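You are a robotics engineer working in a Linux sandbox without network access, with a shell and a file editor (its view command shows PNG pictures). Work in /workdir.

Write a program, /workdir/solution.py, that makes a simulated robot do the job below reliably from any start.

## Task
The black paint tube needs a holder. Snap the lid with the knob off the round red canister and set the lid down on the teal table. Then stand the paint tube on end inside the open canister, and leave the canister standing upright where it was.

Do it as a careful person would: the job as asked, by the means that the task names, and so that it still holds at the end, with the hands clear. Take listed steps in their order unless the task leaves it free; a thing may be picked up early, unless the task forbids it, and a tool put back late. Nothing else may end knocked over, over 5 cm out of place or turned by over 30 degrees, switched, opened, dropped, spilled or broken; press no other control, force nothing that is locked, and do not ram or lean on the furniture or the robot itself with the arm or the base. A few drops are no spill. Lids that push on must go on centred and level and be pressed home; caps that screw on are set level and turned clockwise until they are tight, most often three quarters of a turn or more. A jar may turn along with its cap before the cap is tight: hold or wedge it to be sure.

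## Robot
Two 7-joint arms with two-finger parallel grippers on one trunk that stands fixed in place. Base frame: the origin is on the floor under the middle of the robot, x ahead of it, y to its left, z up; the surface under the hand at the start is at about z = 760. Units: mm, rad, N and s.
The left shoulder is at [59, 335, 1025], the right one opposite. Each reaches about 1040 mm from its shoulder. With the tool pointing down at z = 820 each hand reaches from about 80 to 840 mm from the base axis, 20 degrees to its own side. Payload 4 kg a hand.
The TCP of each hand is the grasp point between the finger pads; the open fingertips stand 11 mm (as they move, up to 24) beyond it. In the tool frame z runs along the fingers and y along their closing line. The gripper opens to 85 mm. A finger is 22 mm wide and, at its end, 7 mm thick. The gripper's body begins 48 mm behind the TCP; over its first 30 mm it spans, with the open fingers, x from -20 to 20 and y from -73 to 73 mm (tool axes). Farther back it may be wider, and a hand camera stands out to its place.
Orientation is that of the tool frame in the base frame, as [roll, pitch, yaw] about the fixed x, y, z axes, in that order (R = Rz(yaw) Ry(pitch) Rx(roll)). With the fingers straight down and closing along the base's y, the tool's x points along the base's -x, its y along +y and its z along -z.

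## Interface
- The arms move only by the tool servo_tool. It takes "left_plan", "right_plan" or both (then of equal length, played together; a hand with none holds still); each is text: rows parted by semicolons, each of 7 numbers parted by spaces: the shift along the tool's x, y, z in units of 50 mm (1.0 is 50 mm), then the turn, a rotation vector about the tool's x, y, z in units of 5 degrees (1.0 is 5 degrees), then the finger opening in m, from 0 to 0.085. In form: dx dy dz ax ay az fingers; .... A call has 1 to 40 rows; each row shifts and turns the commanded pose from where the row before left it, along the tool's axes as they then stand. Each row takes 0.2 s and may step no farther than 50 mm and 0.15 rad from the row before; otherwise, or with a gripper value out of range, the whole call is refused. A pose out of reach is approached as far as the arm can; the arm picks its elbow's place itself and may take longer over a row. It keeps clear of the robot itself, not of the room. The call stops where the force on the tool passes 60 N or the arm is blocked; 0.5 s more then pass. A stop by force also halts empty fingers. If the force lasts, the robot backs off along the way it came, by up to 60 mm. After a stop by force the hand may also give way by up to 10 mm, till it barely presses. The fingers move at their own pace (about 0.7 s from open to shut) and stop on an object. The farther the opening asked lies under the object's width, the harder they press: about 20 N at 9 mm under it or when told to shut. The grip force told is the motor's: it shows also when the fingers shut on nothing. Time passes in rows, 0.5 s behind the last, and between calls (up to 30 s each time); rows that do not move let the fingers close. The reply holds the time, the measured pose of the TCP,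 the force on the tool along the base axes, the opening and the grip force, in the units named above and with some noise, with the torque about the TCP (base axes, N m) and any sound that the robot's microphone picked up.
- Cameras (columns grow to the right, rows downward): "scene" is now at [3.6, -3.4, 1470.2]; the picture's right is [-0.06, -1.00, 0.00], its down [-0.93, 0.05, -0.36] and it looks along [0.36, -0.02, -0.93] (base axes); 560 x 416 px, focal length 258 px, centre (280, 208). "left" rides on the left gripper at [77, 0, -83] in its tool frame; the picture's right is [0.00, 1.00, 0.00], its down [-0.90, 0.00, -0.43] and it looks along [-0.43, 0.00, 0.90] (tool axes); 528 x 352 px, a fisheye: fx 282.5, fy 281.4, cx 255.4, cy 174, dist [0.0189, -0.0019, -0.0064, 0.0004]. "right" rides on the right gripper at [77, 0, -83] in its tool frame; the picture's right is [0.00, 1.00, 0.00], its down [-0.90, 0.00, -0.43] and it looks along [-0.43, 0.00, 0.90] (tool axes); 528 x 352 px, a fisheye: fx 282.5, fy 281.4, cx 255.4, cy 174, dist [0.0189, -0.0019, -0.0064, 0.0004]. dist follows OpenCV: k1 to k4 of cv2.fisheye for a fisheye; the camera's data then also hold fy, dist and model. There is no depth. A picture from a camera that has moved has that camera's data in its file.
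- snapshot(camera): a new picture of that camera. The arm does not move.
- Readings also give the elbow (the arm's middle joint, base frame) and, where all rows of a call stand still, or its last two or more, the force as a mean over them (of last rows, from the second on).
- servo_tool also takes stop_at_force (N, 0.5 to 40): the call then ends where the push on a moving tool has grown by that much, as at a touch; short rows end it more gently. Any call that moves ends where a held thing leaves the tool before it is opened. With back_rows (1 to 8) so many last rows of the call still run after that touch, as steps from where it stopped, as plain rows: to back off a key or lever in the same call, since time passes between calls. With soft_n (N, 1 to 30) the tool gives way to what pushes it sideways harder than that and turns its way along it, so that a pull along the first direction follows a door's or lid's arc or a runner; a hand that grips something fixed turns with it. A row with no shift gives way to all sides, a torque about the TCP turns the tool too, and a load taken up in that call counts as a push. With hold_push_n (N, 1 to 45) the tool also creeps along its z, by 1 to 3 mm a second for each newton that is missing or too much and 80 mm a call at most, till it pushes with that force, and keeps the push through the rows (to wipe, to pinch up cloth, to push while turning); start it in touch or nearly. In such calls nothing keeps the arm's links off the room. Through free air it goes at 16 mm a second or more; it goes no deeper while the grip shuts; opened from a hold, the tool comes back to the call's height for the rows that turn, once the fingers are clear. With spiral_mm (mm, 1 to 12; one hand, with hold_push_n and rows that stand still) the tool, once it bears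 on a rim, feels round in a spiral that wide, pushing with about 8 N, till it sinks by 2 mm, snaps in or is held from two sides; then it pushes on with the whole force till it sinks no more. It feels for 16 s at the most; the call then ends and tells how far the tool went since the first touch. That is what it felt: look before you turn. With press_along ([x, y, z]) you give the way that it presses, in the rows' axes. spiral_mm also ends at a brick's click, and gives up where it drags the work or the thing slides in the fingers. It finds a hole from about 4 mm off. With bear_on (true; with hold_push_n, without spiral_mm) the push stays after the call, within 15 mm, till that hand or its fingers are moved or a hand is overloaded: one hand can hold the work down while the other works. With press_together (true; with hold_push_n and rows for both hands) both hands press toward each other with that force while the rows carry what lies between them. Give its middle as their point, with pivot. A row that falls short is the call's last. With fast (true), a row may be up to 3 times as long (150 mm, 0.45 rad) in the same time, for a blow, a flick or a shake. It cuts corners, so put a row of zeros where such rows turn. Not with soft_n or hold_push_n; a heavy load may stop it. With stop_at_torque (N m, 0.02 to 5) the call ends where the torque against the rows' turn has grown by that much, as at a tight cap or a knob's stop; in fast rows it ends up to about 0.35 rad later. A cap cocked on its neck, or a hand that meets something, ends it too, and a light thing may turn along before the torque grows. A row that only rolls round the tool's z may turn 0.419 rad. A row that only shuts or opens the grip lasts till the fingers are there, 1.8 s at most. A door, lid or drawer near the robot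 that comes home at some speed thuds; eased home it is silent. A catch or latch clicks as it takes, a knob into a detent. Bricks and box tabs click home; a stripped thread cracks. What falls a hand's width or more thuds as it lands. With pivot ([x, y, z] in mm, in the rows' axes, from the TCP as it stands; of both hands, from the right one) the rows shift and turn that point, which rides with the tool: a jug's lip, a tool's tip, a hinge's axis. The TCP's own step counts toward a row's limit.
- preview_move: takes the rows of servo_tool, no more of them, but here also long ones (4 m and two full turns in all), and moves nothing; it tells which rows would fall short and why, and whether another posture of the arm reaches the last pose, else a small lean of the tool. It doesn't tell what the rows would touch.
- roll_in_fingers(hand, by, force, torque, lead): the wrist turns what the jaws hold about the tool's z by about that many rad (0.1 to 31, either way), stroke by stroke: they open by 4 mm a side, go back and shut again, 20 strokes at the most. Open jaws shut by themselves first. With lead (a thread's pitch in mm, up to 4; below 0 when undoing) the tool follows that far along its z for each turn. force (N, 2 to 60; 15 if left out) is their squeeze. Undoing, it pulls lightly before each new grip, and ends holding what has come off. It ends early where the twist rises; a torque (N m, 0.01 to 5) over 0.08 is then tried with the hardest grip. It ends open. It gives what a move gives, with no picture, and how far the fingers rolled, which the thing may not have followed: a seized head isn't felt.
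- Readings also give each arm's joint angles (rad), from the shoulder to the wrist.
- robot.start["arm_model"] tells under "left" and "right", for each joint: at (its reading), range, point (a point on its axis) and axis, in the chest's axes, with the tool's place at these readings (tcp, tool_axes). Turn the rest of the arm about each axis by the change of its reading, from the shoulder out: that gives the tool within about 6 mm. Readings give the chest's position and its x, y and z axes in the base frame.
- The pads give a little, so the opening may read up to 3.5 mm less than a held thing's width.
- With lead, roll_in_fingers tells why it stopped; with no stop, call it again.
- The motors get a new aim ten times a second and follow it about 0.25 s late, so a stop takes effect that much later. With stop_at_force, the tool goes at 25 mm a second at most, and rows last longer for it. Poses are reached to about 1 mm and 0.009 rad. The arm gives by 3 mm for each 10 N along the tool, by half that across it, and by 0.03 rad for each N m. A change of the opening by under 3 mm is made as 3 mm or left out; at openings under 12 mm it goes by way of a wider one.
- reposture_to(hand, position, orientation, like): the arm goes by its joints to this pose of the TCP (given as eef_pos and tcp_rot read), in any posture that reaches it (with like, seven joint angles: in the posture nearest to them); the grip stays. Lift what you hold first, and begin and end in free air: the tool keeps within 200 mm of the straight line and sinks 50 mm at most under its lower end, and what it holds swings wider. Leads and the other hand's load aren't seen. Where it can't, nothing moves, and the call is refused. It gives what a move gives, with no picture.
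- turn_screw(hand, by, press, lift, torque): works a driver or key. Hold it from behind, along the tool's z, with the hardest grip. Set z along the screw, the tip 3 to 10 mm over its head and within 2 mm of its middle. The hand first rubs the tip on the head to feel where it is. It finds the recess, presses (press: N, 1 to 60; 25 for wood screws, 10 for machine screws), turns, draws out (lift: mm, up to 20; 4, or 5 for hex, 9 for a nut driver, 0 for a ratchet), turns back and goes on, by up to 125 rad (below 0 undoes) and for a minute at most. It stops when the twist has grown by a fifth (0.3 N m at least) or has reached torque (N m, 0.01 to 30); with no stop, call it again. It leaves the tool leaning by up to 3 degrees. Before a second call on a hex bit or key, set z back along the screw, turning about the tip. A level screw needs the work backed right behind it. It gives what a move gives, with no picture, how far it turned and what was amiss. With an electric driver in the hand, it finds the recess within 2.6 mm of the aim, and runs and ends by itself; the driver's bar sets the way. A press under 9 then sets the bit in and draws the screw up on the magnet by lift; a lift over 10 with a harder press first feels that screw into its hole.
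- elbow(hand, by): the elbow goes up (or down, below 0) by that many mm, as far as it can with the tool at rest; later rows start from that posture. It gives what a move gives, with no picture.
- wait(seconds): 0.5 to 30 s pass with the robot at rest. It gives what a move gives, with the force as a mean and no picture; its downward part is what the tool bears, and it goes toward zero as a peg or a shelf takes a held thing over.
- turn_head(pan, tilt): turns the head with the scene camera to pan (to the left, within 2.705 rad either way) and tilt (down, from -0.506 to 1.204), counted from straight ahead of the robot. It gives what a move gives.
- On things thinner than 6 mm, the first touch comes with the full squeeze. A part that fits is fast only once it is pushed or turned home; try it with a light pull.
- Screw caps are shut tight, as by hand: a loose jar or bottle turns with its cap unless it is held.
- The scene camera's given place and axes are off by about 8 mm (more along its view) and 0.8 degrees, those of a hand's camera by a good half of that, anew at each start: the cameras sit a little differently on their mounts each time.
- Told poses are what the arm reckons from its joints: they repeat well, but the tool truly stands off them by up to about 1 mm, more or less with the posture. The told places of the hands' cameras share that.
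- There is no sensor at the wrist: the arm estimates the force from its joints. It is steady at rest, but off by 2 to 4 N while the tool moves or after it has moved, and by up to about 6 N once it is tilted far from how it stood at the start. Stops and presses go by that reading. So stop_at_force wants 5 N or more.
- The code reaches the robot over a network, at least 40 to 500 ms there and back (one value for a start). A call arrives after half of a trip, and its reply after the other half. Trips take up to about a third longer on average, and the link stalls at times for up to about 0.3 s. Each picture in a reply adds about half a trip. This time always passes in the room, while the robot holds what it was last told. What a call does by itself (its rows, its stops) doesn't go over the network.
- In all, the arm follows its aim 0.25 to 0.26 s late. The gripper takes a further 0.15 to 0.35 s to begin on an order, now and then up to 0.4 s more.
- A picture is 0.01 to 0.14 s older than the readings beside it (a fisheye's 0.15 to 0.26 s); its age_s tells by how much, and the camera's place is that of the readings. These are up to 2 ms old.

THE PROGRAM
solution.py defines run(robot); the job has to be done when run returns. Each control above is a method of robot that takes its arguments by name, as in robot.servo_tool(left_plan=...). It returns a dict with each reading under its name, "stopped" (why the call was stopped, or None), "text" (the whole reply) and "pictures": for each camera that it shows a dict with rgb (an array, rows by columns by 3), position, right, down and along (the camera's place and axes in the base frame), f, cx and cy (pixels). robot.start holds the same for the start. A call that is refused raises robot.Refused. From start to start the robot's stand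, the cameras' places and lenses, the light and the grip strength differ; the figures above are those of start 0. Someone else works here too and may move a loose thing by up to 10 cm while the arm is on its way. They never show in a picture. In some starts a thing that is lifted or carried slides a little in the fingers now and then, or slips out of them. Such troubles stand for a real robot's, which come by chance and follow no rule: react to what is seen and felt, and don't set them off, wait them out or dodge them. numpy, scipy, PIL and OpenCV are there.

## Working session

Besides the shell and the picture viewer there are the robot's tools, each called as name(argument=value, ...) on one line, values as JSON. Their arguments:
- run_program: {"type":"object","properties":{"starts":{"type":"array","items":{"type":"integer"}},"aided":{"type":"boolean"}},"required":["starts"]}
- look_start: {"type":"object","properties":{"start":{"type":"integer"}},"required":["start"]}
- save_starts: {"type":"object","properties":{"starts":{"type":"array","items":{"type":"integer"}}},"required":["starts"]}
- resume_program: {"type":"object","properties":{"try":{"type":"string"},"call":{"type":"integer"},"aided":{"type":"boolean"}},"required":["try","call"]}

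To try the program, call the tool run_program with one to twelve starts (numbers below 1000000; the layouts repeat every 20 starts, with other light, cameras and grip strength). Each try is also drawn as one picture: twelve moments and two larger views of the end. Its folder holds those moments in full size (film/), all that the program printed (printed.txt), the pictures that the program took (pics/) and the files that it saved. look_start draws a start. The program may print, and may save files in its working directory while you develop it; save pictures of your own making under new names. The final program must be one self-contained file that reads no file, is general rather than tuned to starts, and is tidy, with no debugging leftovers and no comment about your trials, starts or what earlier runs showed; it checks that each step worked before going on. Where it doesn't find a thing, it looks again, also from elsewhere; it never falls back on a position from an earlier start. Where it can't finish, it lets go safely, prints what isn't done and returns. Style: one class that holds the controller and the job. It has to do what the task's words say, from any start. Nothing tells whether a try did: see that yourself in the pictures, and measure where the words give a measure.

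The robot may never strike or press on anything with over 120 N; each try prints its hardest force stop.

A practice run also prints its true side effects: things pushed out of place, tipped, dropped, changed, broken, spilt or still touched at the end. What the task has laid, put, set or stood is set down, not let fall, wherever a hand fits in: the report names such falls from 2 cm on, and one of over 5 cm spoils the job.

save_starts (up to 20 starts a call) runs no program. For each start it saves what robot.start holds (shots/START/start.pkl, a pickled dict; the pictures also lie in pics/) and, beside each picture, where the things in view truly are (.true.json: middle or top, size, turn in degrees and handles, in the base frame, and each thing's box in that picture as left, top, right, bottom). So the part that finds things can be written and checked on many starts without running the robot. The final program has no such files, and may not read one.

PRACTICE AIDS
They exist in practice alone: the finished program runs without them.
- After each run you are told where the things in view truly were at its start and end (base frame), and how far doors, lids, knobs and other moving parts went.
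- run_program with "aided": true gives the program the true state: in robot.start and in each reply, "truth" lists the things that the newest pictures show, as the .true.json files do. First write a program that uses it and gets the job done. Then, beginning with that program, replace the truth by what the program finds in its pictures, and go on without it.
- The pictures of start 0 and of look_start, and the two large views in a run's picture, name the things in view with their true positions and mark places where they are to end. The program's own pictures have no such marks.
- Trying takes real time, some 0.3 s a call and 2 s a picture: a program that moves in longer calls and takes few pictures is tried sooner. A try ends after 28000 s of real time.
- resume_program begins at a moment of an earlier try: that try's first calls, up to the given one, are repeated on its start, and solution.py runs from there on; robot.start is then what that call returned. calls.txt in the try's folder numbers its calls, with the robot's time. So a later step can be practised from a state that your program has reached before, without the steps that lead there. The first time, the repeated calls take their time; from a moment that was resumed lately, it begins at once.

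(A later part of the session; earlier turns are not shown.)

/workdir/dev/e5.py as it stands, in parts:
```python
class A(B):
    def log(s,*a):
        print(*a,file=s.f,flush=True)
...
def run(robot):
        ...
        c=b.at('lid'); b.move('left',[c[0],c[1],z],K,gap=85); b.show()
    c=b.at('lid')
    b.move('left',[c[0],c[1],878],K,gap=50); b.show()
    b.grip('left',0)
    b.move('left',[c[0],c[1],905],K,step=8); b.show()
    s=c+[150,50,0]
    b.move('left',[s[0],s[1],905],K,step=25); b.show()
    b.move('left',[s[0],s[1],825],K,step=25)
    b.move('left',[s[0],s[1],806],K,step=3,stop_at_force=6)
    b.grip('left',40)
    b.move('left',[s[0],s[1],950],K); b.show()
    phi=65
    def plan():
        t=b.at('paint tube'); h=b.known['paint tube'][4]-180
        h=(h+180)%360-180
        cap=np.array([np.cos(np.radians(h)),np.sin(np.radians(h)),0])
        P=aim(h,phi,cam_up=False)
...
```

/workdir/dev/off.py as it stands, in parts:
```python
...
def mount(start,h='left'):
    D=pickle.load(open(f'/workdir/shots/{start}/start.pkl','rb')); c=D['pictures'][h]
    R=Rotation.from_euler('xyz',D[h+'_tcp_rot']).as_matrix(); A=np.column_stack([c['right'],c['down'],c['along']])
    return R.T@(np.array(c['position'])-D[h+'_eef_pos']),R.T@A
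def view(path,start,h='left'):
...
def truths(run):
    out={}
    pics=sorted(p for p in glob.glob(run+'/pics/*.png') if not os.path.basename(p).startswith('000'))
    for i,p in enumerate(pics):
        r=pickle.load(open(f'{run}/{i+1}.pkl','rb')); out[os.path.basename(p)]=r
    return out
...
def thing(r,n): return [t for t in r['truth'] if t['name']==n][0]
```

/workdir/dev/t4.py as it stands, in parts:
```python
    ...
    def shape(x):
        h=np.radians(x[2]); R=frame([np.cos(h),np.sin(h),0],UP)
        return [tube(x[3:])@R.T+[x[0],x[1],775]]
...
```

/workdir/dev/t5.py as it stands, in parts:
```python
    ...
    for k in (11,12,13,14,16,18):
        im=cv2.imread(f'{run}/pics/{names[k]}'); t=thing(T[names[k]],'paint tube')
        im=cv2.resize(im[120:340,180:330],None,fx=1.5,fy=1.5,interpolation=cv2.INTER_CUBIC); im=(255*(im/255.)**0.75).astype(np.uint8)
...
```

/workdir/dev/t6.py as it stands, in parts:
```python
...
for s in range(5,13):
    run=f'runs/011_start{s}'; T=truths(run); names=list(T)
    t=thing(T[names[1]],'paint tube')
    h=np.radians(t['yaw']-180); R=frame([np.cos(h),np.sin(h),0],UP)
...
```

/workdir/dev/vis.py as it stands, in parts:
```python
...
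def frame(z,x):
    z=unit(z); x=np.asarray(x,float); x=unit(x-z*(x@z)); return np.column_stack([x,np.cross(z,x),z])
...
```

View /workdir/v/m.png

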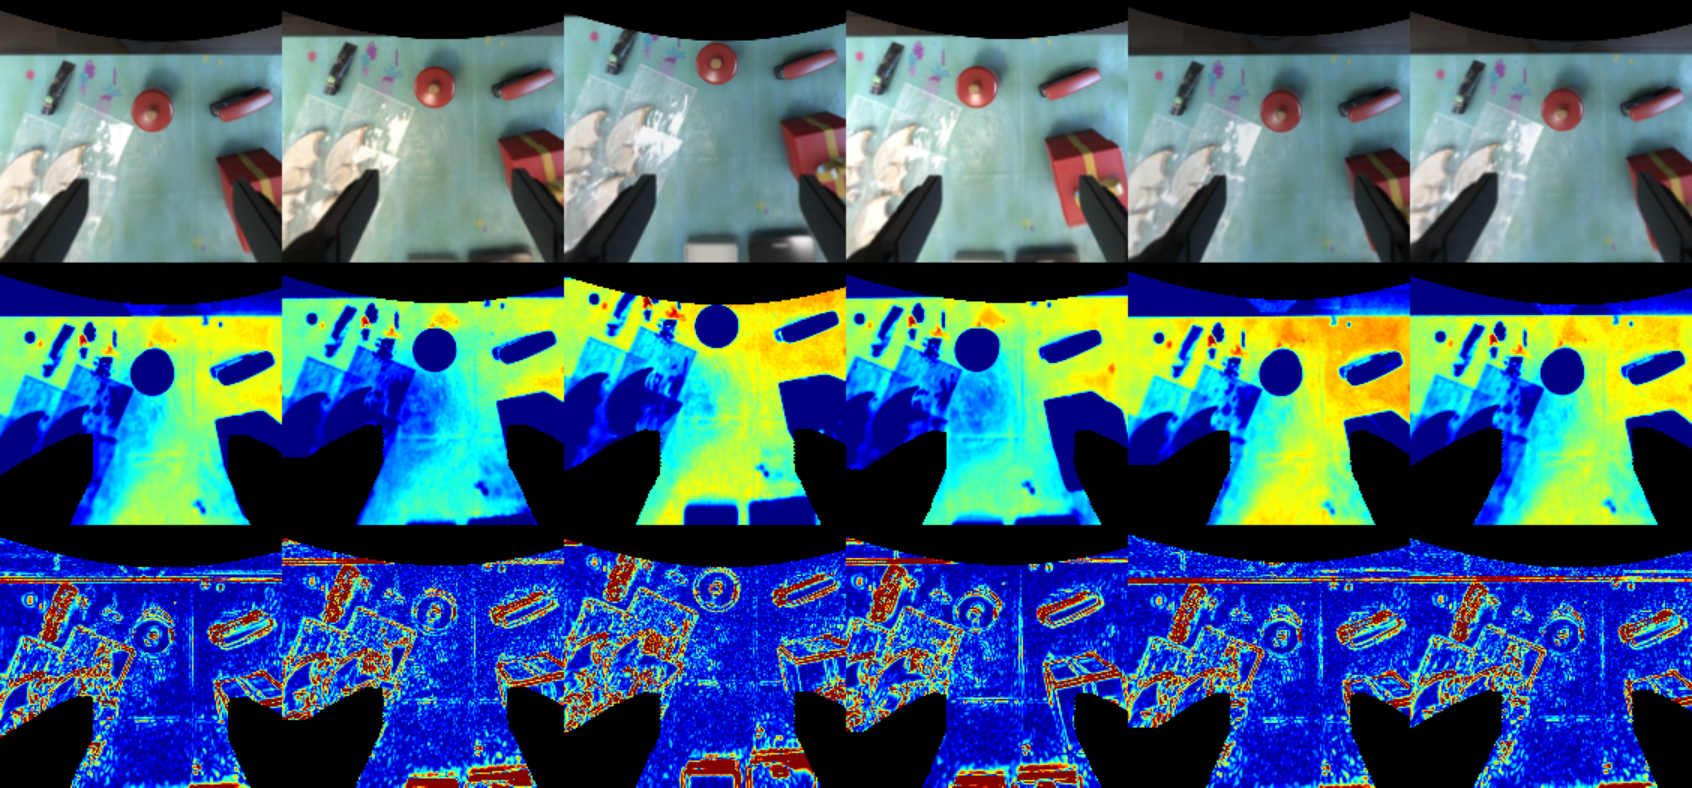

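```bash
cd /workdir && cat > dev/job.py <<'EOF'
"""Take the lid off the red canister, set it on the table and stand the paint tube in the canister.

The left arm does the work and sees through its hand camera. A thing is found by fitting the
outline of its model to the picture. Poses are 4 x 4 matrices in the base frame, lengths are in mm.
A step that goes wrong raises RuntimeError; the hand then lets go safely and the step starts anew.
"""
import cv2
import numpy as np
from scipy.optimize import least_squares
from scipy.spatial.transform import Rotation


class Job:
    TABLE = 760.0
    UP = np.array([0.0, 0.0, 1.0])
    ATTEMPTS = 5

    # Models, as rings of (place on the axis, offset along x, radius along x, radius along y).
    CANISTER = [(0, 0, 43, 43), (80, 0, 43, 43)]
    LID = [(0, 0, 45.5, 45.5), (11, 0, 45.5, 45.5), (14, 0, 43.5, 43.5), (26, 0, 8, 8)]
    TUBE = [(-69.3, -14.5, 1, 18), (-10, -6, 9.5, 17.3), (42, 0, 14.8, 15.2), (68, 1, 13, 13)]
    FLOOR = 4.0          # the canister's floor, over its foot
    SEAT = 66.0          # the edge of the lid when it is on, over the canister's foot
    KNOB = 41.0          # the knob, over the lid's edge
    KNOB_GRIP = 52.0     # the TCP when it holds the knob, over the lid's edge
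    CAP = np.array([0.0, 0.0, 69.5])       # points of the tube: z runs to the cap, x is its top
    BLOB = np.array([16.0, 0.0, 42.0])     # the dried green paint behind the cap
    WAIST = np.array([1.0, 0.0, -27.5])    # where the fingers hold it, clear of the canister's rim
    TUBE_GRIP_DIP = np.radians(65)         # between the fingers and the tube

    OPEN = 85.0
    SAFE_HEIGHT = 320.0
    LOOKOUTS = [(350, 100), (350, -120), (520, 0), (520, 220), (330, 320), (250, 0)]
    POSTURE = [-0.25, 0.4, -1.05, 1.5, 0.35, 1.45, 2.3]
    RIGHT_HAND_PARKED = (370.0, -460.0, 1200.0)
    MAP_PITCH = 4.0

    def __init__(self, robot):
        self.robot = robot
        self.state = robot.start
        self.opening = {"left": self.OPEN, "right": self.OPEN}
        self.canister_model = self.solid(self.CANISTER)
        self.lid_model = self.solid(self.LID)
        self.closed_model = np.vstack([self.canister_model, self.lid_model + self.SEAT * self.UP])
        self.tube_model = self.solid(self.TUBE)
        self.map = np.dstack(np.meshgrid(np.arange(100, 850, self.MAP_PITCH),
                                         np.arange(-520, 600, self.MAP_PITCH), indexing="ij"))
        self.camera_shift = np.zeros(3)
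        self.camera_trust = 0.0
        self.canister = None     # the middle of the canister's foot
        self.picked_at = None    # the hand's pose when it took what it now holds
        self.held_width = 0.0
        self.hold = None         # the held tube's pose in the tool frame

    # ------------------------------------------------------------------ the job

    def run(self):
        steps = [("getting the arms ready", self.get_ready),
                 ("taking the lid off and setting it on the table", self.remove_lid),
                 ("standing the paint tube in the canister", self.stand_tube)]
        for number, (_, step) in enumerate(steps):
            if not self.persist(step):
                print("Not done: " + "; ".join(name for name, _ in steps[number:]) + ".")
                return
        print("Done: the lid lies on the table and the paint tube stands in the canister.")

    def persist(self, step):
        for _ in range(self.ATTEMPTS):
            try:
                step()
                return True
            except (RuntimeError, self.robot.Refused) as trouble:
                print(f"Setback: {trouble}")
                self.let_go()
        return False

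    def let_go(self):
        """Put what the hand holds back where it was taken, and lift the hand clear."""
        try:
            if self.picked_at is not None:
                self.rise(210)
                self.travel(self.shifted(self.picked_at, 150 * self.UP))
                self.move(self.shifted(self.picked_at, 40 * self.UP))
        except (RuntimeError, self.robot.Refused) as trouble:
            print(f"Setback while putting back: {trouble}")
        try:
            if self.picked_at is not None:
                self.move(self.at_height(self.hand(), 20), step=6, touch=6)
                self.release()
            self.rise(210)
        except (RuntimeError, self.robot.Refused) as trouble:
            print(f"Setback while letting go: {trouble}")

    def get_ready(self):
        right = self.hand("right")
        for place in ([*right[:2, 3], self.RIGHT_HAND_PARKED[2]], self.RIGHT_HAND_PARKED):
            self.play(self.rows(self.pose(place, right[:3, :3]), side="right"), side="right")
        self.reposture(self.over(self.LOOKOUTS[0], self.SAFE_HEIGHT), self.POSTURE)

    def remove_lid(self):
        lid = self.search("lid", self.see_lid, self.canister)
        spot = self.search("free spot for the lid", lambda view: self.see_free_spot(view, lid), lid)
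        self.take_lid(lid)
        clear = self.CANISTER[-1][0] + self.KNOB_GRIP + 18
        self.move(self.at_height(self.hand(), clear), step=8)
        self.move(self.over(spot, clear), step=25)
        self.move(self.over(spot, self.SEAT + self.KNOB_GRIP + 10))
        touched = self.move(self.over(spot, self.KNOB_GRIP - 12), step=4, touch=6)
        if not touched or self.height(self.hand()) > self.KNOB_GRIP + 25:
            raise RuntimeError("the lid did not come down on the table")
        self.release()
        self.rise(190)
        lid = self.search("lid", self.see_lid, spot)
        if lid[2] > self.TABLE + 6:
            raise RuntimeError("the lid does not lie on the table")
        self.canister = self.search("open canister", self.see_canister, self.canister)

    def take_lid(self, lid):
        """Come down over the knob, looking again at each stage, and grip it."""
        for _ in range(self.ATTEMPTS):
            self.travel(self.over(lid, lid[2] - self.TABLE + 115))
            seen = self.see_lid(self.look())
            if seen is None:
                lid = self.search("lid", self.see_lid, lid)
                continue
            lid, settled = seen, np.linalg.norm(seen - lid) < 15
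            if not settled:
                continue
            if lid[2] > self.TABLE + self.SEAT / 2:
                self.canister = lid
            grip = self.over(lid, lid[2] - self.TABLE + self.KNOB_GRIP)
            self.opening["left"] = 50.0
            self.move(self.shifted(grip, 35 * self.UP))
            if not self.move(grip, step=5, touch=8):
                knob = self.see_knob(self.look(), lid)
                if knob is not None and np.linalg.norm(knob[:2] - grip[:2, 3]) < 6:
                    self.grasp("lid", 14, 27)
                    return
        raise RuntimeError("the knob could not be got between the fingers")

    def stand_tube(self):
        self.take_tube(self.search("paint tube", self.see_lying_tube))
        self.move(self.shifted(self.hand(), 30 * self.UP), step=10)
        self.move(self.shifted(self.hand(), 70 * self.UP), step=25)
        self.travel(self.upright(self.canister[:2] + [0, -120], 75))
        for _ in range(self.ATTEMPTS):
            self.put_tube_in()
            self.move(self.hand() @ self.pose([0, 0, -80]))
            tube = self.see_standing_tube(self.look(), self.set_down_at)
            if tube is None:
                raise RuntimeError("the paint tube is not seen standing in the canister")
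            break
        self.move(self.shifted(self.hand(), 70 * self.UP))

    def take_tube(self, tube):
        """Come down on the lying tube, looking again at each stage, and grip it near its tail."""
        for _ in range(self.ATTEMPTS):
            self.travel(self.shifted(self.tube_grip(tube), 130 * self.UP))
            self.move(self.shifted(self.tube_grip(tube), 90 * self.UP))
            seen = self.see_lying_tube(self.look(), tube)
            if seen is None:
                tube = self.search("paint tube", self.see_lying_tube, tube[:3, 3])
                continue
            tube, settled = seen, self.apart(seen, tube) < 15
            if not settled:
                continue
            grip = self.tube_grip(tube)
            self.opening["left"] = 60.0
            self.move(self.shifted(grip, 45 * self.UP))
            if not self.move(grip, step=5, touch=8):
                seen = self.see_lying_tube(self.look(), tube)
                if seen is not None and self.apart(seen, tube) < 7:
                    self.grasp("paint tube", 28, 42)
                    self.hold = np.linalg.inv(self.hand()) @ tube
                    return
        raise RuntimeError("the paint tube could not be got between the fingers")

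    def put_tube_in(self):
        """Lower the held tube, plumb and cap first, until it stands on the canister's floor."""
        over_rim = self.CANISTER[-1][0] + 22
        for _ in range(self.ATTEMPTS):
            self.measure_hold()
            self.move(self.upright(self.apply(self.hand() @ self.hold, self.CAP), over_rim))
            self.travel(self.upright(self.canister, over_rim))
            seen = self.see_canister(self.measure_hold())
            if seen is None:
                self.canister = self.search("open canister", self.see_canister)
                self.travel(self.upright(self.canister, over_rim + 60))
                continue
            self.canister = seen
            self.move(self.upright(self.canister, over_rim))
            if self.move(self.upright(self.canister, self.FLOOR + 15), step=5, touch=8):
                continue
            self.measure_hold()
            self.move(self.upright(self.canister, self.FLOOR + 10))
            if self.move(self.upright(self.canister, self.FLOOR - 12), step=2, touch=5):
                self.measure_hold()
                self.set_down_at = self.hand() @ self.hold
                self.release()
                return
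        raise RuntimeError("the paint tube could not be brought down in the canister")

    def tube_grip(self, tube):
        """The hand's pose for holding the tube: slanted, so that the hand is clear of the table
        when the tube lies and clear of the canister when it stands."""
        sin, cos = np.sin(self.TUBE_GRIP_DIP), np.cos(self.TUBE_GRIP_DIP)
        axes = self.axes([-sin, 0, cos], [-cos, 0, -sin])
        return tube @ self.pose(self.WAIST - 12.5 * axes[:, 2], axes)

    def upright(self, place, height):
        """The hand's pose that has the held tube plumb, with its cap that high over the place."""
        axes = self.axes(-self.UP + [0, 0.015, 0], [0, 1, 0])
        cap = np.array([place[0], place[1], self.TABLE + height])
        return self.pose(cap - axes @ self.CAP, axes) @ np.linalg.inv(self.hold)

    def search(self, name, see, near=None):
        """Look down from over the place where the thing was last, then from elsewhere."""
        for place in ([] if near is None else [near]) + self.LOOKOUTS:
            self.travel(self.over(place, self.SAFE_HEIGHT))
            found = see(self.look())
            if found is not None:
                return found
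        raise RuntimeError(f"the {name} was not found")

    # ------------------------------------------------------------------ moving

    def hand(self, side="left"):
        turn = Rotation.from_euler("xyz", self.state[f"{side}_tcp_rot"])
        return self.pose(self.state[f"{side}_eef_pos"], turn.as_matrix())

    def rows(self, goal, step=40.0, side="left"):
        start = self.hand(side)
        shift = goal[:3, 3] - start[:3, 3]
        turn = Rotation.from_matrix(start[:3, :3].T @ goal[:3, :3]).as_rotvec()
        count = 1 + int(max(np.linalg.norm(shift) / step, np.linalg.norm(turn) / 0.1))
        rows = []
        for i in range(count):
            axes = start[:3, :3] @ Rotation.from_rotvec(turn * i / count).as_matrix()
            row = [*(shift @ axes / count / 50), *(np.degrees(turn) / count / 5),
                   self.opening[side] / 1000]
            rows.append(" ".join(f"{value:.5f}" for value in row))
        return rows

    def play(self, rows, side="left", **options):
        """Run the rows; tell why they were stopped, if they were."""
        for first in range(0, len(rows), 40):
            plan = {f"{side}_plan": "; ".join(rows[first:first + 40])}
            self.state = self.robot.servo_tool(**plan, **options)
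            if self.state["stopped"]:
                return self.state["stopped"]
        return None

    def move(self, goal, step=40.0, touch=None):
        """Go straight to the goal. With touch (N), stop at a contact and tell if there was one."""
        stopped = self.play(self.rows(goal, step), **({"stop_at_force": touch} if touch else {}))
        self.check_load(stopped)
        if stopped and not touch:
            raise RuntimeError(f"the arm was stopped: {stopped}")
        if not stopped and np.linalg.norm(self.hand()[:3, 3] - goal[:3, 3]) > 12:
            raise RuntimeError("the arm fell short of a pose")
        return bool(stopped)

    def rise(self, height):
        if self.height(self.hand()) < height - 5:
            self.move(self.at_height(self.hand(), height))

    def travel(self, goal):
        """Go through free air, opening an empty hand once it is clear."""
        if self.picked_at is None:
            self.rise(min(self.height(goal), 190))
            self.opening["left"] = self.OPEN
        self.move(goal, step=40 if self.picked_at is None else 25)

    def reposture(self, goal, like=None):
        self.rise(self.SAFE_HEIGHT)
        angles = Rotation.from_matrix(goal[:3, :3]).as_euler("xyz")
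        self.state = self.robot.reposture_to(hand="left", position=goal[:3, 3].tolist(),
                                             orientation=angles.tolist(),
                                             **({"like": like} if like else {}))
        self.check_load(self.state["stopped"])
        if self.state["stopped"]:
            raise RuntimeError(f"the arm was stopped: {self.state['stopped']}")

    def set_fingers(self, opening):
        self.opening["left"] = opening
        self.play([f"0 0 0 0 0 0 {opening / 1000:.5f}"] * 3)

    def grasp(self, name, narrowest, widest):
        self.set_fingers(0.0)
        width = self.state["left_finger_gap"]
        if not narrowest < width < widest:
            self.set_fingers(max(60.0, min(width + 15, self.OPEN)))
            raise RuntimeError(f"the fingers did not close on the {name}")
        self.picked_at, self.held_width = self.hand(), width

    def release(self):
        self.picked_at = self.hold = None
        self.set_fingers(self.held_width + 24)

    def check_load(self, stopped):
        if self.picked_at is None:
            return
        if stopped:
            self.state = self.robot.wait(seconds=0.5)
        if self.state["left_finger_gap"] < self.held_width / 3:
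            self.picked_at = self.hold = None
            raise RuntimeError("what the hand held has slipped out")

    # ------------------------------------------------------------------ finding things

    def look(self):
        """A picture from the left hand, with the camera's place corrected and the hand masked."""
        view = dict(self.robot.snapshot(camera="left")["pictures"]["left"])
        view["axes"] = np.column_stack([view["right"], view["down"], view["along"]])
        view["hand"] = self.hand()
        view["position"] = np.asarray(view["position"], float)
        view["smooth"] = cv2.GaussianBlur(view["rgb"].astype(np.float32), (0, 0), 0.7)
        red, green, blue = cv2.split(view["smooth"])
        view["red"] = np.clip((red - green) / (red + green + 30), -0.15, 0.2)
        view["dark"] = -np.log(np.maximum(red, green) + 30)
        view["yellow"] = (green - blue) / (green + blue + 30)
        view["clear"] = np.pad(np.ones_like(red[2:-2, 2:-2]), 2)
        gap = self.state["left_finger_gap"]
        if gap > self.OPEN - 1 and self.camera_trust < 0.9:
            self.calibrate(view)
        view["position"] = view["position"] + view["hand"][:3, :3] @ self.camera_shift
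        return self.masked(view, [self.apply(view["hand"], part) for part in self.gripper(gap)])

    def calibrate(self, view):
        """Find how far the camera sits from its told place, by the outline of the open fingers."""
        half = self.OPEN / 2
        pads = [self.box((-9.6, 9.6), (s * half, s * (half + 7.6)), (-26, 11)) for s in (-1, 1)]
        links = [np.vstack([self.box((-8, 16), (s * 46, s * 60), (2,)),
                            self.box((-8, 20), (s * 46, s * 80), (-30,))]) for s in (-1, 1)]
        links.append(self.box((-25, 15), (-60, 60), (-20, -35)))
        shift = np.zeros(3)
        for reach in (24, 12, 6, 3, 3):
            tips = self.masked(view, [self.apply(view["hand"], link - shift) for link in links])
            shift, trust = self.fit(tips, "dark", shift, (reach,),
                                    lambda x: [self.apply(view["hand"], pad - x) for pad in pads])
        if trust > max(self.camera_trust, 0.7) and np.linalg.norm(shift) < 25:
            self.camera_shift, self.camera_trust = shift, trust

    def gripper(self, gap):
        """Convex parts that cover the fingers and their links, in the tool frame."""
        half, tip = gap / 2, 11 + 12.5 * np.sqrt(max(0.0, 1 - (gap / self.OPEN) ** 2))
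        parts = []
        for s in (-1, 1):
            pad = self.box((-12, 12), (s * (half - 1.5), s * (half + 9)), (tip + 2, tip - 38))
            parts.append(np.vstack([pad, self.box((-12, 14), (s * (half + 16),), (tip - 10,)),
                                    self.box((-12, 20), (s * (half + 25),), (-35,))]))
            parts.append(self.box((-12, 20), (s * (half + 5), s * 80), (tip - 32, -48)))
        return parts

    def see_round(self, view, model, height, guesses=()):
        """Places on the table where a red, round thing of this model is seen, the best first."""
        found = []
        for guess in [*guesses, *self.candidates(view, "red", height, 0, 43)]:
            place, trust = self.fit(view, "red", guess[:2], (12, 6, 3, 3),
                                    lambda x: [model + [*x, self.TABLE]])
            if trust > 0.6:
                found.append((trust, np.append(place, self.TABLE)))
        return [place for _, place in sorted(found, key=lambda item: -item[0])]

    def see_lid(self, view):
        """The point under the knob at the height of the lid's edge, on or off the canister."""
        best, best_trust = None, 0.0
        for model, edge in ((self.closed_model, self.SEAT), (self.lid_model, 0.0)):
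            for foot in self.see_round(view, model, edge + 10):
                foot, trust = self.fit(view, "red", foot, (3, 3), lambda x: [model + x])
                if abs(foot[2] - self.TABLE) < 5:
                    foot[2] = self.TABLE
                knob = self.see_knob(view, foot + edge * self.UP)
                if knob is not None and trust > best_trust and -5 < foot[2] - self.TABLE < 30:
                    best, best_trust = knob - self.KNOB * self.UP, trust
        return best

    def see_knob(self, view, lid):
        """The middle of the wooden knob near the middle of this lid."""
        offsets = np.dstack(np.meshgrid(np.arange(-24.0, 25), np.arange(-24.0, 25), [self.KNOB]))
        pixels = self.project(view, lid + offsets)
        wood = (self.sample(view["yellow"], pixels) > 0.07) & (self.sample(view["red"], pixels) > 0)
        count, labels, stats, _ = cv2.connectedComponentsWithStats(wood.astype(np.uint8))
        if count < 2:
            return None
        label = 1 + stats[1:, cv2.CC_STAT_AREA].argmax()
        _, _, width, length, area = stats[label]
        if area < 120 or max(width, length) > 34:
            return None
        return lid + offsets[labels == label].mean(0)

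    def see_canister(self, view):
        """The middle of the foot of the open, upright canister."""
        if self.hold is not None:
            view = self.masked(view, [self.apply(view["hand"] @ self.hold, self.tube_model * 1.1)])
        guesses = [] if self.canister is None else [self.canister]
        for foot in self.see_round(view, self.canister_model, self.SEAT, guesses):
            if all(self.see_knob(view, foot + edge * self.UP) is None for edge in (0, self.SEAT)):
                return foot
        return None

    def see_free_spot(self, view, lid):
        """The place near the lid with the most bare, smooth teal table around it."""
        light = np.log(cv2.GaussianBlur(view["smooth"][..., 0], (0, 0), 0.7) + 30)
        grain = np.abs(light - cv2.GaussianBlur(light, (0, 0), 2.5))
        clutter = np.where((view["red"] > -0.015) | (view["clear"] < 1), 1, np.minimum(grain / 0.05, 1))
        clutter = 1 - self.from_above(view, 1 - clutter.astype(np.float32), 0)
        around = cv2.GaussianBlur(clutter, (0, 0), 50 / self.MAP_PITCH)
        distance = np.linalg.norm(self.map - lid[:2], axis=-1)
        best = np.unravel_index(np.argmin(around + 0.0005 * distance), around.shape)
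        under = np.linalg.norm(self.map - self.map[best], axis=-1) < 70
        return self.map[best] if (clutter[under] > 0.9).mean() < 0.03 else None

    def see_lying_tube(self, view, last=None):
        def lying(x):
            return self.pose([x[0], x[1], self.TABLE + 15],
                             self.axes([np.cos(x[2]), np.sin(x[2]), 0], self.UP))

        guesses = [(x, y, heading + flip) for x, y, heading in self.candidates(view, "dark", 10, 52, 17)
                   for flip in (0, np.pi)]
        if last is not None:
            guesses.append((*last[:2, 3], np.arctan2(last[1, 2], last[0, 2])))
        best, best_trust = None, 0.62
        for guess in guesses:
            x, trust = self.fit(view, "dark", guess, (12, 6, 3, 3),
                                lambda x: [self.apply(lying(x), self.tube_model)])
            spine = self.apply(lying(x), self.box((0,), (-8, 0, 8), np.arange(-55, 30, 5)))
            reddish = self.sample(view["red"], self.project(view, spine[None])) > 0.15
            if trust > best_trust and reddish.mean() < 0.25:
                best, best_trust = lying(x), trust
        return best

    def measure_hold(self):
        """Look how the tube sits in the fingers, by its outline and its paint blob."""
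        view = self.look()
        held = view["hand"] @ self.hold

        def slid(x):
            turn = Rotation.from_rotvec(np.radians(x[3:])).as_matrix()
            return held @ self.pose(self.WAIST + x[:3] - turn @ self.WAIST, turn)

        blob = self.see_blob(view, held)
        seen = view
        if blob is not None:
            seen = dict(view, clear=view["clear"].copy())
            cv2.circle(seen["clear"], blob.astype(int).tolist(), 32, 0, -1)

        def further(x):
            off = [] if blob is None else self.project(view, self.apply(slid(x), self.BLOB)) - blob
            return np.r_[0.3 * x, np.repeat(off, 10)]

        x, trust = self.fit(seen, "dark", np.zeros(6), (24, 12, 6, 3, 3),
                            lambda x: [self.apply(slid(x), self.tube_model)], further)
        if trust > 0.5:
            self.hold = np.linalg.inv(view["hand"]) @ slid(x)
        return view

    def see_blob(self, view, tube):
        """The pixel in the middle of the green paint on the tube."""
        u, v = self.project(view, self.apply(tube, self.BLOB)).astype(int)
        window = np.s_[max(v - 30, 0):v + 16, max(u - 28, 0):u + 29]
        green = cv2.GaussianBlur(np.minimum(view["yellow"], -1.5 * view["red"]), (0, 0), 1)[window]
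        if green.size == 0 or green.max() < 0.07:
            return None
        _, labels, stats, middles = cv2.connectedComponentsWithStats(
            (green > 0.7 * green.max()).astype(np.uint8))
        label = labels.flat[green.argmax()]
        if not 15 < stats[label, cv2.CC_STAT_AREA] < 500:
            return None
        return middles[label] + [window[1].start, window[0].start]

    def see_standing_tube(self, view, tube):
        cap = self.apply(tube, self.CAP)

        def standing(x):
            axes = Rotation.from_rotvec(np.radians(x[2:])).as_matrix() @ tube[:3, :3]
            return self.pose(cap + [x[0], x[1], 0] - axes @ self.CAP, axes)

        best, best_trust = None, 0.5
        for lean in self.box((0, -12, 12), (0, -12, 12), (0,)):
            x, trust = self.fit(view, "dark", [0, 0, *lean], (24, 12, 6, 3, 3),
                                lambda x: [self.apply(standing(x), self.tube_model)],
                                lambda x: x * [0.3, 0.3, 0, 0, 0.05])
            if trust > best_trust:
                best, best_trust = standing(x), trust
        return best

    # ------------------------------------------------------------------ working with pictures

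    def from_above(self, view, image, height):
        """The image laid out on the map, as if all that it shows were that high over the table."""
        points = np.dstack([self.map, np.full(self.map.shape[:2], self.TABLE + height)])
        return self.sample(image, self.project(view, points))

    def candidates(self, view, feature, height, half_length, radius):
        """(x, y, heading) of the few places where a disc or round-ended bar stands out most."""
        clear = self.from_above(view, view["clear"], height)
        values = self.from_above(view, view[feature], height) * clear
        span = np.arange(-25, 26) * self.MAP_PITCH
        dx, dy = np.meshgrid(span, span, indexing="ij")
        headings = np.arange(0, np.pi, np.pi / 18 if half_length else np.pi)
        scores = []
        for heading in headings:
            along = np.abs(dx * np.cos(heading) + dy * np.sin(heading))
            across = dy * np.cos(heading) - dx * np.sin(heading)
            outside = np.hypot(np.maximum(along - half_length, 0), across) - radius
            means = []
            for zone in (outside < -3, (outside > 8) & (outside < 26)):
                kernel = (zone / zone.sum()).astype(np.float32)
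                seen = cv2.filter2D(clear, -1, kernel)
                means.append(np.where(seen > 0.5, cv2.filter2D(values, -1, kernel), np.nan)
                             / np.maximum(seen, 0.5))
            scores.append(np.nan_to_num(means[0] - means[1]))
        score, heading = np.max(scores, 0), headings[np.argmax(scores, 0)]
        found = []
        while len(found) < 5 and score.max() > 0.1:
            best = np.unravel_index(score.argmax(), score.shape)
            found.append((*self.map[best], heading[best]))
            score[np.linalg.norm(self.map - self.map[best], axis=-1) < 50] = 0
        return found

    def fit(self, view, feature, guess, reaches, parts, further=lambda x: []):
        """Adjust x until the outlines of the convex parts(x) lie where the feature falls off.

        Each round looks for edges within its reach (pixels) across the outline; further(x) gives
        more residuals. Returns x and the share of the visible outline that lies on an edge.
        """
        x = np.array(guess, float)
        for reach in reaches:
            blends, pixels, normals = zip(*(self.outline(view, part) for part in parts(x)))
            pixels, normals = np.vstack(pixels), np.vstack(normals)
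            steps = np.arange(-reach - 1.5, reach + 1.6, 0.5)
            lines = pixels[:, None] + steps[:, None] * normals[:, None]
            values, clear = self.sample(view[feature], lines), self.sample(view["clear"], lines) > 0.99
            fall = (values[:, :-6] - values[:, 6:]) * (clear[:, :-6] & clear[:, 6:])
            near = np.abs(np.arange(fall.shape[1]) - fall.argmax(1)[:, None]) <= 4
            weights = np.maximum(fall - 0.6 * fall.max(1)[:, None], 0) * near + 1e-12
            edges = pixels + (weights @ steps[3:-3] / weights.sum(1))[:, None] * normals
            visible = clear[:, len(steps) // 2]
            used = visible & (fall.max(1) > {"red": 0.06, "dark": 0.2}[feature])
            if used.mean() < 0.15:
                return x, 0.0

            def residuals(x):
                points = np.vstack([blend @ part for blend, part in zip(blends, parts(x))])
                across = ((self.project(view, points) - edges) * normals).sum(1)
                return np.r_[across[used], further(x)]

            result = least_squares(residuals, x, loss="cauchy", f_scale=max(1.0, reach / 3),
                                   x_scale="jac", max_nfev=12)
            x = result.x
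        return x, (np.abs(result.fun[:used.sum()]) < 1.5).sum() / visible.sum()

    def outline(self, view, part, count=120):
        """Points round the outline of a convex part: as blends of its points, as pixels, and the
        outward normals there."""
        rays = part - view["position"]
        rays = rays @ self.axes(rays.mean(0), view["axes"][:, 0])
        flat = (rays[:, :2] / np.maximum(rays[:, 2:], 1)).astype(np.float32)
        corners = cv2.convexHull(flat, returnPoints=False)[:, 0]
        corners = np.append(corners, corners[0])
        run = np.append(0, np.cumsum(np.linalg.norm(np.diff(flat[corners], axis=0), axis=1)))
        at = np.interp((np.arange(count) + 0.5) * run[-1] / count, run, np.arange(len(corners)))
        first, second = corners[at.astype(int)], corners[at.astype(int) + 1]
        blends = np.zeros((count, len(part)))
        blends[np.arange(count), first] = 1 - at % 1
        blends[np.arange(count), second] = at % 1
        pixels = self.project(view, blends @ part)
        ahead = self.project(view, blends @ part + 0.01 * (part[second] - part[first])) - pixels
        ahead /= np.linalg.norm(ahead, axis=1, keepdims=True) + 1e-12
        return blends, pixels, ahead[:, ::-1] * [1, -1]

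    def masked(self, view, parts):
        clear = view["clear"].copy()
        for part in parts:
            cv2.fillConvexPoly(clear, np.round(self.outline(view, part)[1]).astype(np.int32), 0)
        return dict(view, clear=clear)

    @staticmethod
    def project(view, points):
        x, y, z = np.moveaxis((points - view["position"]) @ view["axes"], -1, 0)
        radius = np.hypot(x, y) + 1e-9
        angle = np.minimum(np.arctan2(radius, z), 1.6)
        scale = angle * np.polyval([*view["dist"][::-1], 1.0], angle ** 2) / radius
        return np.stack([view["cx"] + view["f"] * x * scale, view["cy"] + view["fy"] * y * scale], -1)

    @staticmethod
    def sample(image, pixels):
        return cv2.remap(image, pixels.astype(np.float32), None, cv2.INTER_LINEAR)

    # ------------------------------------------------------------------ geometry

    def over(self, place, height):
        """The pose with the fingers straight down, that high over the place on the table."""
        return self.pose([place[0], place[1], self.TABLE + height], self.axes(-self.UP, [-1, 0, 0]))

    def height(self, pose):
        return pose[2, 3] - self.TABLE

    def at_height(self, pose, height):
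        return self.shifted(pose, (height - self.height(pose)) * self.UP)

    def shifted(self, pose, shift):
        return self.pose(shift) @ pose

    def apart(self, tube, other):
        """How far the ends of two poses of the tube lie from each other, at the most."""
        ends = np.array([self.CAP, -self.CAP])
        return np.linalg.norm(self.apply(tube, ends) - self.apply(other, ends), axis=1).max()

    @staticmethod
    def pose(position, axes=np.eye(3)):
        pose = np.eye(4)
        pose[:3, :3], pose[:3, 3] = axes, position
        return pose

    @staticmethod
    def apply(pose, points):
        return points @ pose[:3, :3].T + pose[:3, 3]

    @staticmethod
    def axes(z, x):
        """The rotation with this z axis whose x axis is nearest to this x."""
        z = np.asarray(z, float) / np.linalg.norm(z)
        y = np.cross(z, x)
        y /= np.linalg.norm(y)
        return np.column_stack([np.cross(y, z), y, z])

    @staticmethod
    def box(xs, ys, zs):
        return np.array([[x, y, z] for x in xs for y in ys for z in zs], float)

    @staticmethod
    def solid(rings):
        angles = np.linspace(0, 2 * np.pi, 36, endpoint=False)
        return np.array([[offset + x_radius * np.cos(angle), y_radius * np.sin(angle), z]
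                         for z, offset, x_radius, y_radius in rings for angle in angles])


def run(robot):
    Job(robot).run()
EOF
cat > dev/fake.py <<'EOF'
from off import *
import job,time
class Fake:
    Refused=KeyError
    def __init__(s): s.start={}
    def snapshot(s,camera): return {'pictures':{'left':s.pic}}
def mk(): return job.Job(Fake())
def put(J,path,start,gap=85):
    v=view(path,start); J.robot.pic={k:v[k] for k in('rgb','position','right','down','along','f','fy','cx','cy','dist')}
    J.state={'left_eef_pos':v['p'],'left_tcp_rot':Rotation.from_matrix(v['R']).as_euler('xyz'),'left_finger_gap':gap}
def axis_of(t):
    a=np.radians(t['yaw']); b=np.radians(t['tilt']); return a,b
EOF
cat > dev/t7.py <<'EOF'
from fake import *
def f(x,t): return 'None' if x is None else str(x-t)
for s in range(5,13):
    run=f'runs/011_start{s}'; T=truths(run); names=list(T); J=mk()
    lid=np.array(thing(T[names[1]],'lid')['centre'])-[0,0,22]; tb=thing(T[names[1]],'paint tube'); can=lid-[0,0,66]
    o=[]; t0=time.time()
    for k in (1,2,3):
        put(J,f'{run}/pics/{names[k]}',s); v=J.look(); o.append(f(J.see_lid(v),lid))
        if k==1: o+=['spot',f(J.see_free_spot(v,lid),lid[:2]),'can?',f(J.see_canister(v),can)]
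    put(J,f'{run}/pics/{names[4]}',s,50); o+=['knob',f(J.see_knob(J.look(),lid),lid)]
    l2=np.array(thing(T[names[7]],'lid')['centre'])-[0,0,22]
    put(J,f'{run}/pics/{names[7]}',s,40); v=J.look(); o+=['lid2',f(J.see_lid(v),l2),f(J.see_canister(v),can)]
    print(s,round(J.camera_trust,2),*o); o=[]; last=None
    for k,g in ((1,85),(8,85),(9,85),(10,60)):
        put(J,f'{run}/pics/{names[k]}',s,g); v=J.look(); t=J.see_lying_tube(v,last if k==10 else None); last=t
        o.append('None' if t is None else np.r_[t[:2,3]-tb['centre'][:2],np.degrees(np.arctan2(t[1,2],t[0,2]))+180-tb['yaw']])
        if k==8: o+=['can',f(J.see_canister(v),can),'lid',f(J.see_lid(v),l2)]
    print('   tube',*o,round(time.time()-t0,1))
EOF
python3 dev/t7.py
```

```text
5 0.96 [-1.5 -0.1  0. ] spot [180.  54.] can? None [-0.8 -0.1  0. ] [-1.2 -0.2  0. ] knob [-2.8  0.5 41. ] lid2 [-1.1  0.6  0. ] None
   tube [ 1.1  0.6 -0.1] [-0.4 -1.  -0.3] can [-0.9 -2.7  0. ] lid [-32.3 -40.7  21.8] [-0.7  0.8 -0.4] [-0.   0.7 -0.1] 4.5
6 0.98 [-0.2 -0.4  0. ] spot [158.  58.] can? None [-0.4 -0.1  0. ] None knob None lid2 None None
   tube [-100.6   95.7  108. ] [404.9 -18.5 -89. ] can [-0.6 -2.   0. ] lid None [ 1.3  1.  -0.2] [ 0.1  1.7 -0. ] 3.7
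7 1.0 [-0.4 -0.3  0. ] spot [136.  62.] can? None [-1.5 -0.4  0. ] [-3.2 -1.5  0. ] knob [-2.7 -0.6 41. ] lid2 [-1.6 -0.2  0. ] None
   tube [-43.5  22.   -0.9] [-102.3   30.2  -67.6] can [ 0.1 -2.3  0. ] lid [-37.3 -50.7  29.1] [-0.5  0.2 -1.1] [-1.   1.7 -0.6] 4.0
8 0.97 [-1.5  2.3  0. ] spot [142.  68.] can? None [-0.8  0.8  0. ] [-1.9 -0.6  0. ] knob [-1.4  0.4 41. ] lid2 [-0.7  1.7  0. ] None
   tube [-101.4  141.4  108. ] [-101.5   35.   -66.7] can [-0.3  3.3  0. ] lid [-36.6 -42.1  29.6] [ 1.   2.4 -0.1] [2.2 0.3 0.2] 4.6
9 0.98 [-1.2  0.3  0. ] spot [184.  54.] can? None [-1.   0.3  0. ] [-1.9 -0.3  0. ] knob [-2.5 -0.4 41. ] lid2 [-1.4  1.3  0. ] None
   tube [ 2.4  2.2 -0. ] [401.3  34.5 -67.3] can [0.7 1.6 0. ] lid [-34.1 -38.7  27.9] [-0.1  0.7  0.1] [-0.2  0.9  0.1] 3.8
10 1.0 [-3.4 -0.1  0. ] spot [158.  58.] can? None [-2.8 -0.8  0. ] [-2.1 -0.4  0. ] knob [-3.4 -0.  41. ] lid2 [-2.9 -0.2  0. ] None
   tube [-104.4   51.2  106.6] [-2.1 -0.7 -0.5] can [-1.3 -0.6  0. ] lid [-34.9 -43.4  23.4] [-1.6  0.  -0.7] [-1.1 -0.3 -0.5] 4.9
11 1.0 [-0.5 -1.4  0. ] spot [128.  70.] can? None [-0.8 -0.9  0. ] [-0.5 -0.4  0. ] knob [-2.8 -0.2 41. ] lid2 [-1.5  0.3  0. ] None
   tube None [-101.7   58.6  107.3] can [ 0.4 -1.6  0. ] lid None [ 0.4  0.2 -0.6] [-0.2  0.2 -0.2] 3.7
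12 0.98 [-2.8  0.5  0. ] spot [176.  50.] can? None [-1.9  0.2  0. ] [-1.2 -0.2  0. ] knob [-2.1  0.4 41. ] lid2 [-2.4  0.8  0. ] None
   tube [-0.6  1.6 -0. ] [-0.3  0.7 -0.2] can [-0.2  1.8  0. ] lid [-36.  -43.4  27.6] [-0.3  0.4 -0.3] [ 0.5 -0.2 -0.3] 3.2
```

```bash
cd /workdir && cat > dev/t8.py <<'EOF'
from fake import *
rows=[]
for s in (5,6,7,8,9,10,11,12):
    run=f'runs/011_start{s}'; T=truths(run); names=list(T); J=mk()
    lid=np.array(thing(T[names[1]],'lid')['centre'])-[0,0,22]
    ims=[]
    for k,g in ((1,85),(3,85),(4,50)):
        put(J,f'{run}/pics/{names[k]}',s,g); v=J.look()
        off=np.dstack(np.meshgrid(np.arange(-24.0, 25), np.arange(-24.0, 25), [39]))
        px=J.project(v,lid+off); c=J.sample(v['smooth'],px)
        r,g,b=cv2.split(c)
        ims+=[c[...,::-1].astype(np.uint8)]+[cv2.applyColorMap(np.clip(z,0,255).astype(np.uint8),cv2.COLORMAP_JET) for z in (J.sample(v['yellow'],px)*1000,(g-b)/(np.maximum(r-b,0)+40)*500)]
    rows.append(np.hstack(ims))
cv2.imwrite('v/m.png',cv2.resize(np.vstack(rows),None,fx=2.5,fy=2.5))
EOF
python3 dev/t8.py
```

```text
(no output)
```

View /workdir/v/m.png

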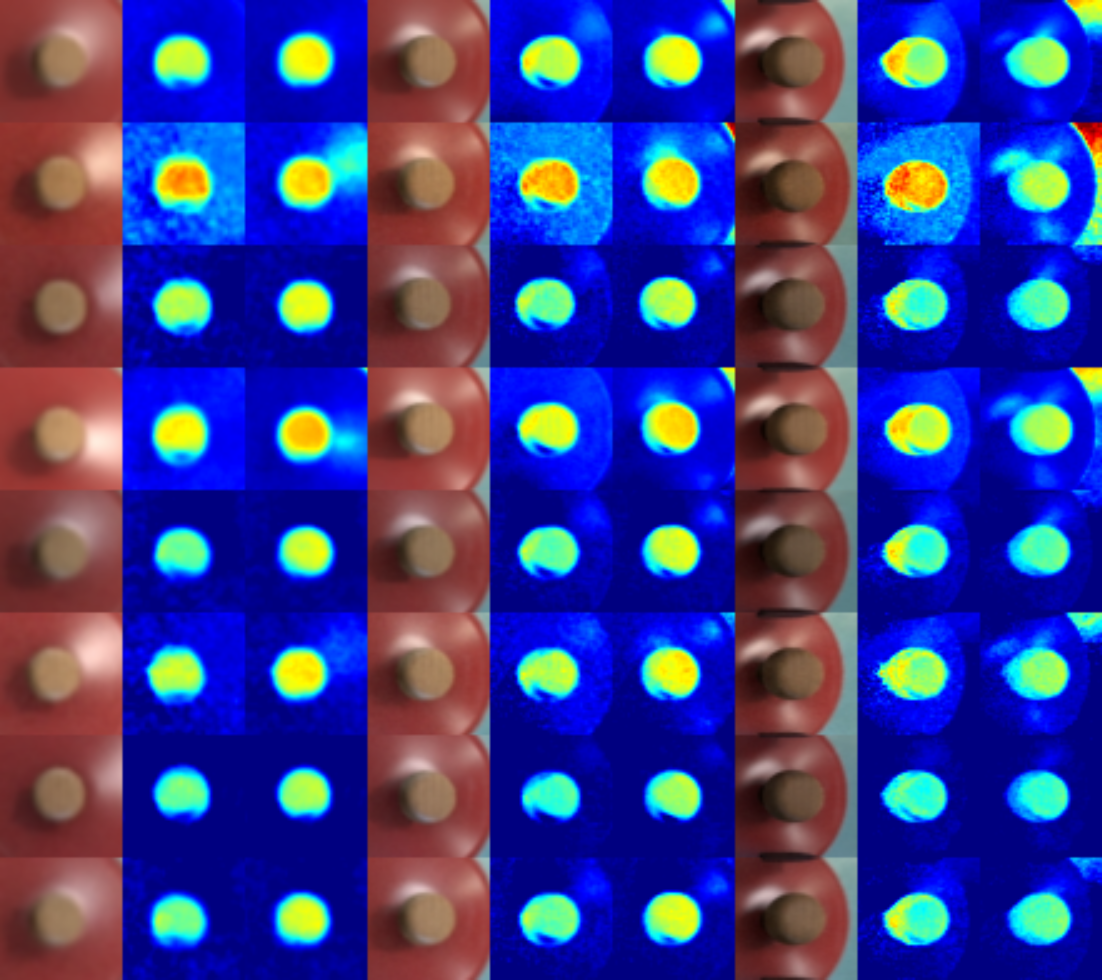

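```bash
cd /workdir && python3 - <<'EOF'
import sys; sys.path.insert(0,'dev')
from off import *
o=[]
for s in range(40):
    c=cv2.imread(f'shots/{s}/pics/000_left.png')[:,:,::-1].astype(float); r,g,b=c[...,0],c[...,1],c[...,2]
    m=(g>r*1.05)&(g>80); med=np.median(c[m],0); o.append([s,*med,100*(med[0]-med[1])/(med[0]+med[1]+30),100*(med[1]-med[2])/(med[1]+med[2]+30),100*m.mean()])
o=np.array(o); print(o.min(0),o.max(0),o.mean(0),o.std(0)); print(o[np.argsort(o[:,5])][[0,1,2,-3,-2,-1]]); print(o[6])
EOF
```

```text
[  0.   94.  124.  119.  -15.1  -2.9  53. ] [ 39.  141.  180.  180.   -9.9   3.3  61.1] [ 19.5 118.2 157.1 157.9 -12.8  -0.2  57.2] [11.5 11.2 12.9 14.1  1.4  1.6  2. ]
[[ 11.  102.  138.  147.  -13.3  -2.9  59.3]
 [ 24.  119.  165.  175.  -14.6  -2.7  61.1]
 [ 19.  119.  163.  171.  -14.1  -2.2  58.5]
 [ 22.  104.  139.  132.  -12.8   2.3  57.1]
 [  6.  113.  146.  137.  -11.4   2.9  53.3]
 [ 17.  138.  175.  163.  -10.8   3.3  56.8]]
[  6.  113.  146.  137.  -11.4   2.9  53.3]
```

```bash
cd /workdir && python3 - <<'EOF'
import re
s=open('dev/job.py').read()
a=s.index('    def see_round('); b=s.index('    def see_free_spot(')
s=s[:a]+'''    def see_lid(self, view):
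        """The point under the knob at the height of the lid's edge, on or off the canister."""
        best, best_trust = None, 0.65
        for model, edge in ((self.closed_model, self.SEAT), (self.lid_model, 0.0)):
            for x, y, _ in self.candidates(view, "red", edge + 10, 0, 43):
                place, _ = self.fit(view, "red", (x, y), (12, 6),
                                    lambda x: [model + [*x, self.TABLE]])
                foot, trust = self.fit(view, "red", (*place, self.TABLE), (6, 3, 3),
                                       lambda x: [model + x], lambda x: 0.1 * (x[2] - self.TABLE))
                if abs(foot[2] - self.TABLE) < 5:
                    foot = np.append(place, self.TABLE)
                if trust > best_trust and self.TABLE <= foot[2] < self.TABLE + 25:
                    knob = self.see_knob(view, foot + edge * self.UP)
                    if knob is not None:
                        best, best_trust = knob - self.KNOB * self.UP, trust
        return best

    def see_knob(self, view, lid):
        """The middle of the wooden knob near the middle of this lid."""
        offsets = np.dstack(np.meshgrid(np.arange(-24.0, 25), np.arange(-24.0, 25), [self.KNOB]))
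        pixels = self.project(view, lid + offsets)
        yellow, red = self.sample(view["yellow"], pixels), self.sample(view["red"], pixels)
        wood = (yellow > np.median(yellow) + 0.06) & (red > 0.02)
        count, labels, stats, _ = cv2.connectedComponentsWithStats(wood.astype(np.uint8))
        if count < 2:
            return None
        label = 1 + stats[1:, cv2.CC_STAT_AREA].argmax()
        _, _, width, length, area = stats[label]
        if area < 150 or max(width, length) > 34:
            return None
        return lid + offsets[labels == label].mean(0)

    def see_canister(self, view):
        """The middle of the foot of the open, upright canister."""
        guesses = [(x, y) for x, y, _ in self.candidates(view, "red", self.SEAT, 0, 43)]
        if self.canister is not None:
            guesses.append(self.canister[:2])
        if self.hold is not None:
            view = self.masked(view, [self.apply(view["hand"] @ self.hold, 1.1 * self.tube_model)])
        best, best_trust = None, 0.6
        for guess in guesses:
            place, trust = self.fit(view, "red", guess, (12, 6, 3, 3),
                                    lambda x: [self.canister_model + [*x, self.TABLE]],
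                                    in_view=0.7 if self.hold is None else 0.3)
            foot = np.append(place, self.TABLE)
            lidless = all(self.see_knob(view, foot + edge * self.UP) is None for edge in (0, self.SEAT))
            if trust > best_trust and lidless:
                best, best_trust = foot, trust
        return best

'''+s[b:]
s=s.replace('KNOB = 41.0','KNOB = 39.0')
s=s.replace('''further=lambda x: []):''','''further=lambda x: [], in_view=0.8):''')
s=s.replace('''        more residuals. Returns x and the share of the visible outline that lies on an edge.
''','''        more residuals. Returns x and the share of the visible outline that lies on an edge, where
        at least the share in_view of the outline counts as visible.
''')
s=s.replace("return x, (np.abs(result.fun[:used.sum()]) < 1.5).sum() / visible.sum()","on_edge = (np.abs(result.fun[:used.sum()]) < 1.5).sum() / len(used)\n        return x, on_edge / max(visible.mean(), in_view)")
s=s.replace('''lambda x: [self.apply(view["hand"], pad - x) for pad in pads])''','''lambda x: [self.apply(view["hand"], pad - x) for pad in pads],
                                    in_view=0.3)''')
s=s.replace('''self.tube_model)], further)''','''self.tube_model)], further, in_view=0.4)''')
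open('dev/job.py','w').write(s)
EOF
python3 dev/t7.py
```

```text
5 0.92 [-0.8 -0.4  0. ] spot [180.  54.] can? None [-0.1 -0.3  0. ] [-0.  -0.5  0. ] knob [-1.2  0.4 39. ] lid2 [-0.4  0.1  0. ] None
   tube [ 1.1  0.6 -0.1] [-0.3 -1.  -0.3] can [-0.9 -2.7  0. ] lid None [-0.7  0.8 -0.4] [ 0.   0.7 -0.1] 3.5
6 0.81 [-0.1 -0.9  0. ] spot [158.  58.] can? None [-0.5 -0.8  0. ] [-0.2 -0.8  0. ] knob [-0.8  0.9 39. ] lid2 [-0.6 -0.4  0. ] None
   tube [2.1 2.3 1.5] None can [-0.5 -1.9  0. ] lid None [ 1.3  1.  -0.2] [ 0.2  1.7 -0. ] 3.4
7 0.89 [-0.4 -0.4  0. ] spot [136.  62.] can? None [-0.9 -0.4  0. ] [-2.3 -1.5  0. ] knob [-1.  -0.5 39. ] lid2 [-1.  -0.1  0. ] None
   tube [-0.7  2.8  2.3] None can [ 0.1 -2.3  0. ] lid None [-1.   0.3 -1.1] [-1.2  1.8 -0.6] 3.3
8 0.86 [-1.3  1.4  0. ] spot [142.  68.] can? None [-0.1  0.5  0. ] [-0.8 -1.   0. ] knob [ 0.   0.2 39. ] lid2 [-0.1  1.2  0. ] None
   tube [1.9 7.3 2.1] None can [-0.3  3.4  0. ] lid None [ 1.   2.4 -0.1] [2.1 0.3 0.2] 3.4
9 0.83 [-0.5  0.4  0. ] spot [184.  54.] can? None [-0.2  0.3  0. ] [-0.8 -0.4  0. ] knob [-0.9 -0.3 39. ] lid2 [-0.7  1.4  0. ] None
   tube [ 2.4  2.2 -0. ] None can [0.7 1.6 0. ] lid None [-0.1  0.7  0.1] [-0.2  0.9  0.1] 3.4
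10 0.92 [-3.  -0.2  0. ] spot [158.  58.] can? None [-2.2 -0.7  0. ] [-0.9 -0.5  0. ] knob [-1.7 -0.1 39. ] lid2 [-2.1 -0.4  0. ] None
   tube [-3.5  1.9 -0. ] [-2.1 -0.7 -0.5] can [-1.3 -0.6  0. ] lid None [-1.6  0.  -0.7] [-1.1 -0.3 -0.5] 3.4
11 0.86 [-0.5 -1.4  0. ] spot [128.  70.] can? None [-0.1 -0.9  0. ] [ 0.3 -0.3  0. ] knob [-1.1 -0.  39. ] lid2 [-0.9  0.5  0. ] None
   tube None None can [ 0.4 -1.6  0. ] lid None [ 0.4  0.2 -0.6] [-0.2  0.2 -0.2] 3.2
12 0.85 [-2.2  0.5  0. ] spot [176.  50.] can? None [-1.2  0.3  0. ] [-0.3 -0.3  0. ] knob [-0.4  0.1 39. ] lid2 [-1.7  0.8  0. ] None
   tube [-0.5  1.6 -0. ] [-0.2  0.6 -0.2] can [-0.2  1.6  0. ] lid None [-0.2  0.3 -0.3] [ 0.5 -0.3 -0.3] 3.2
```

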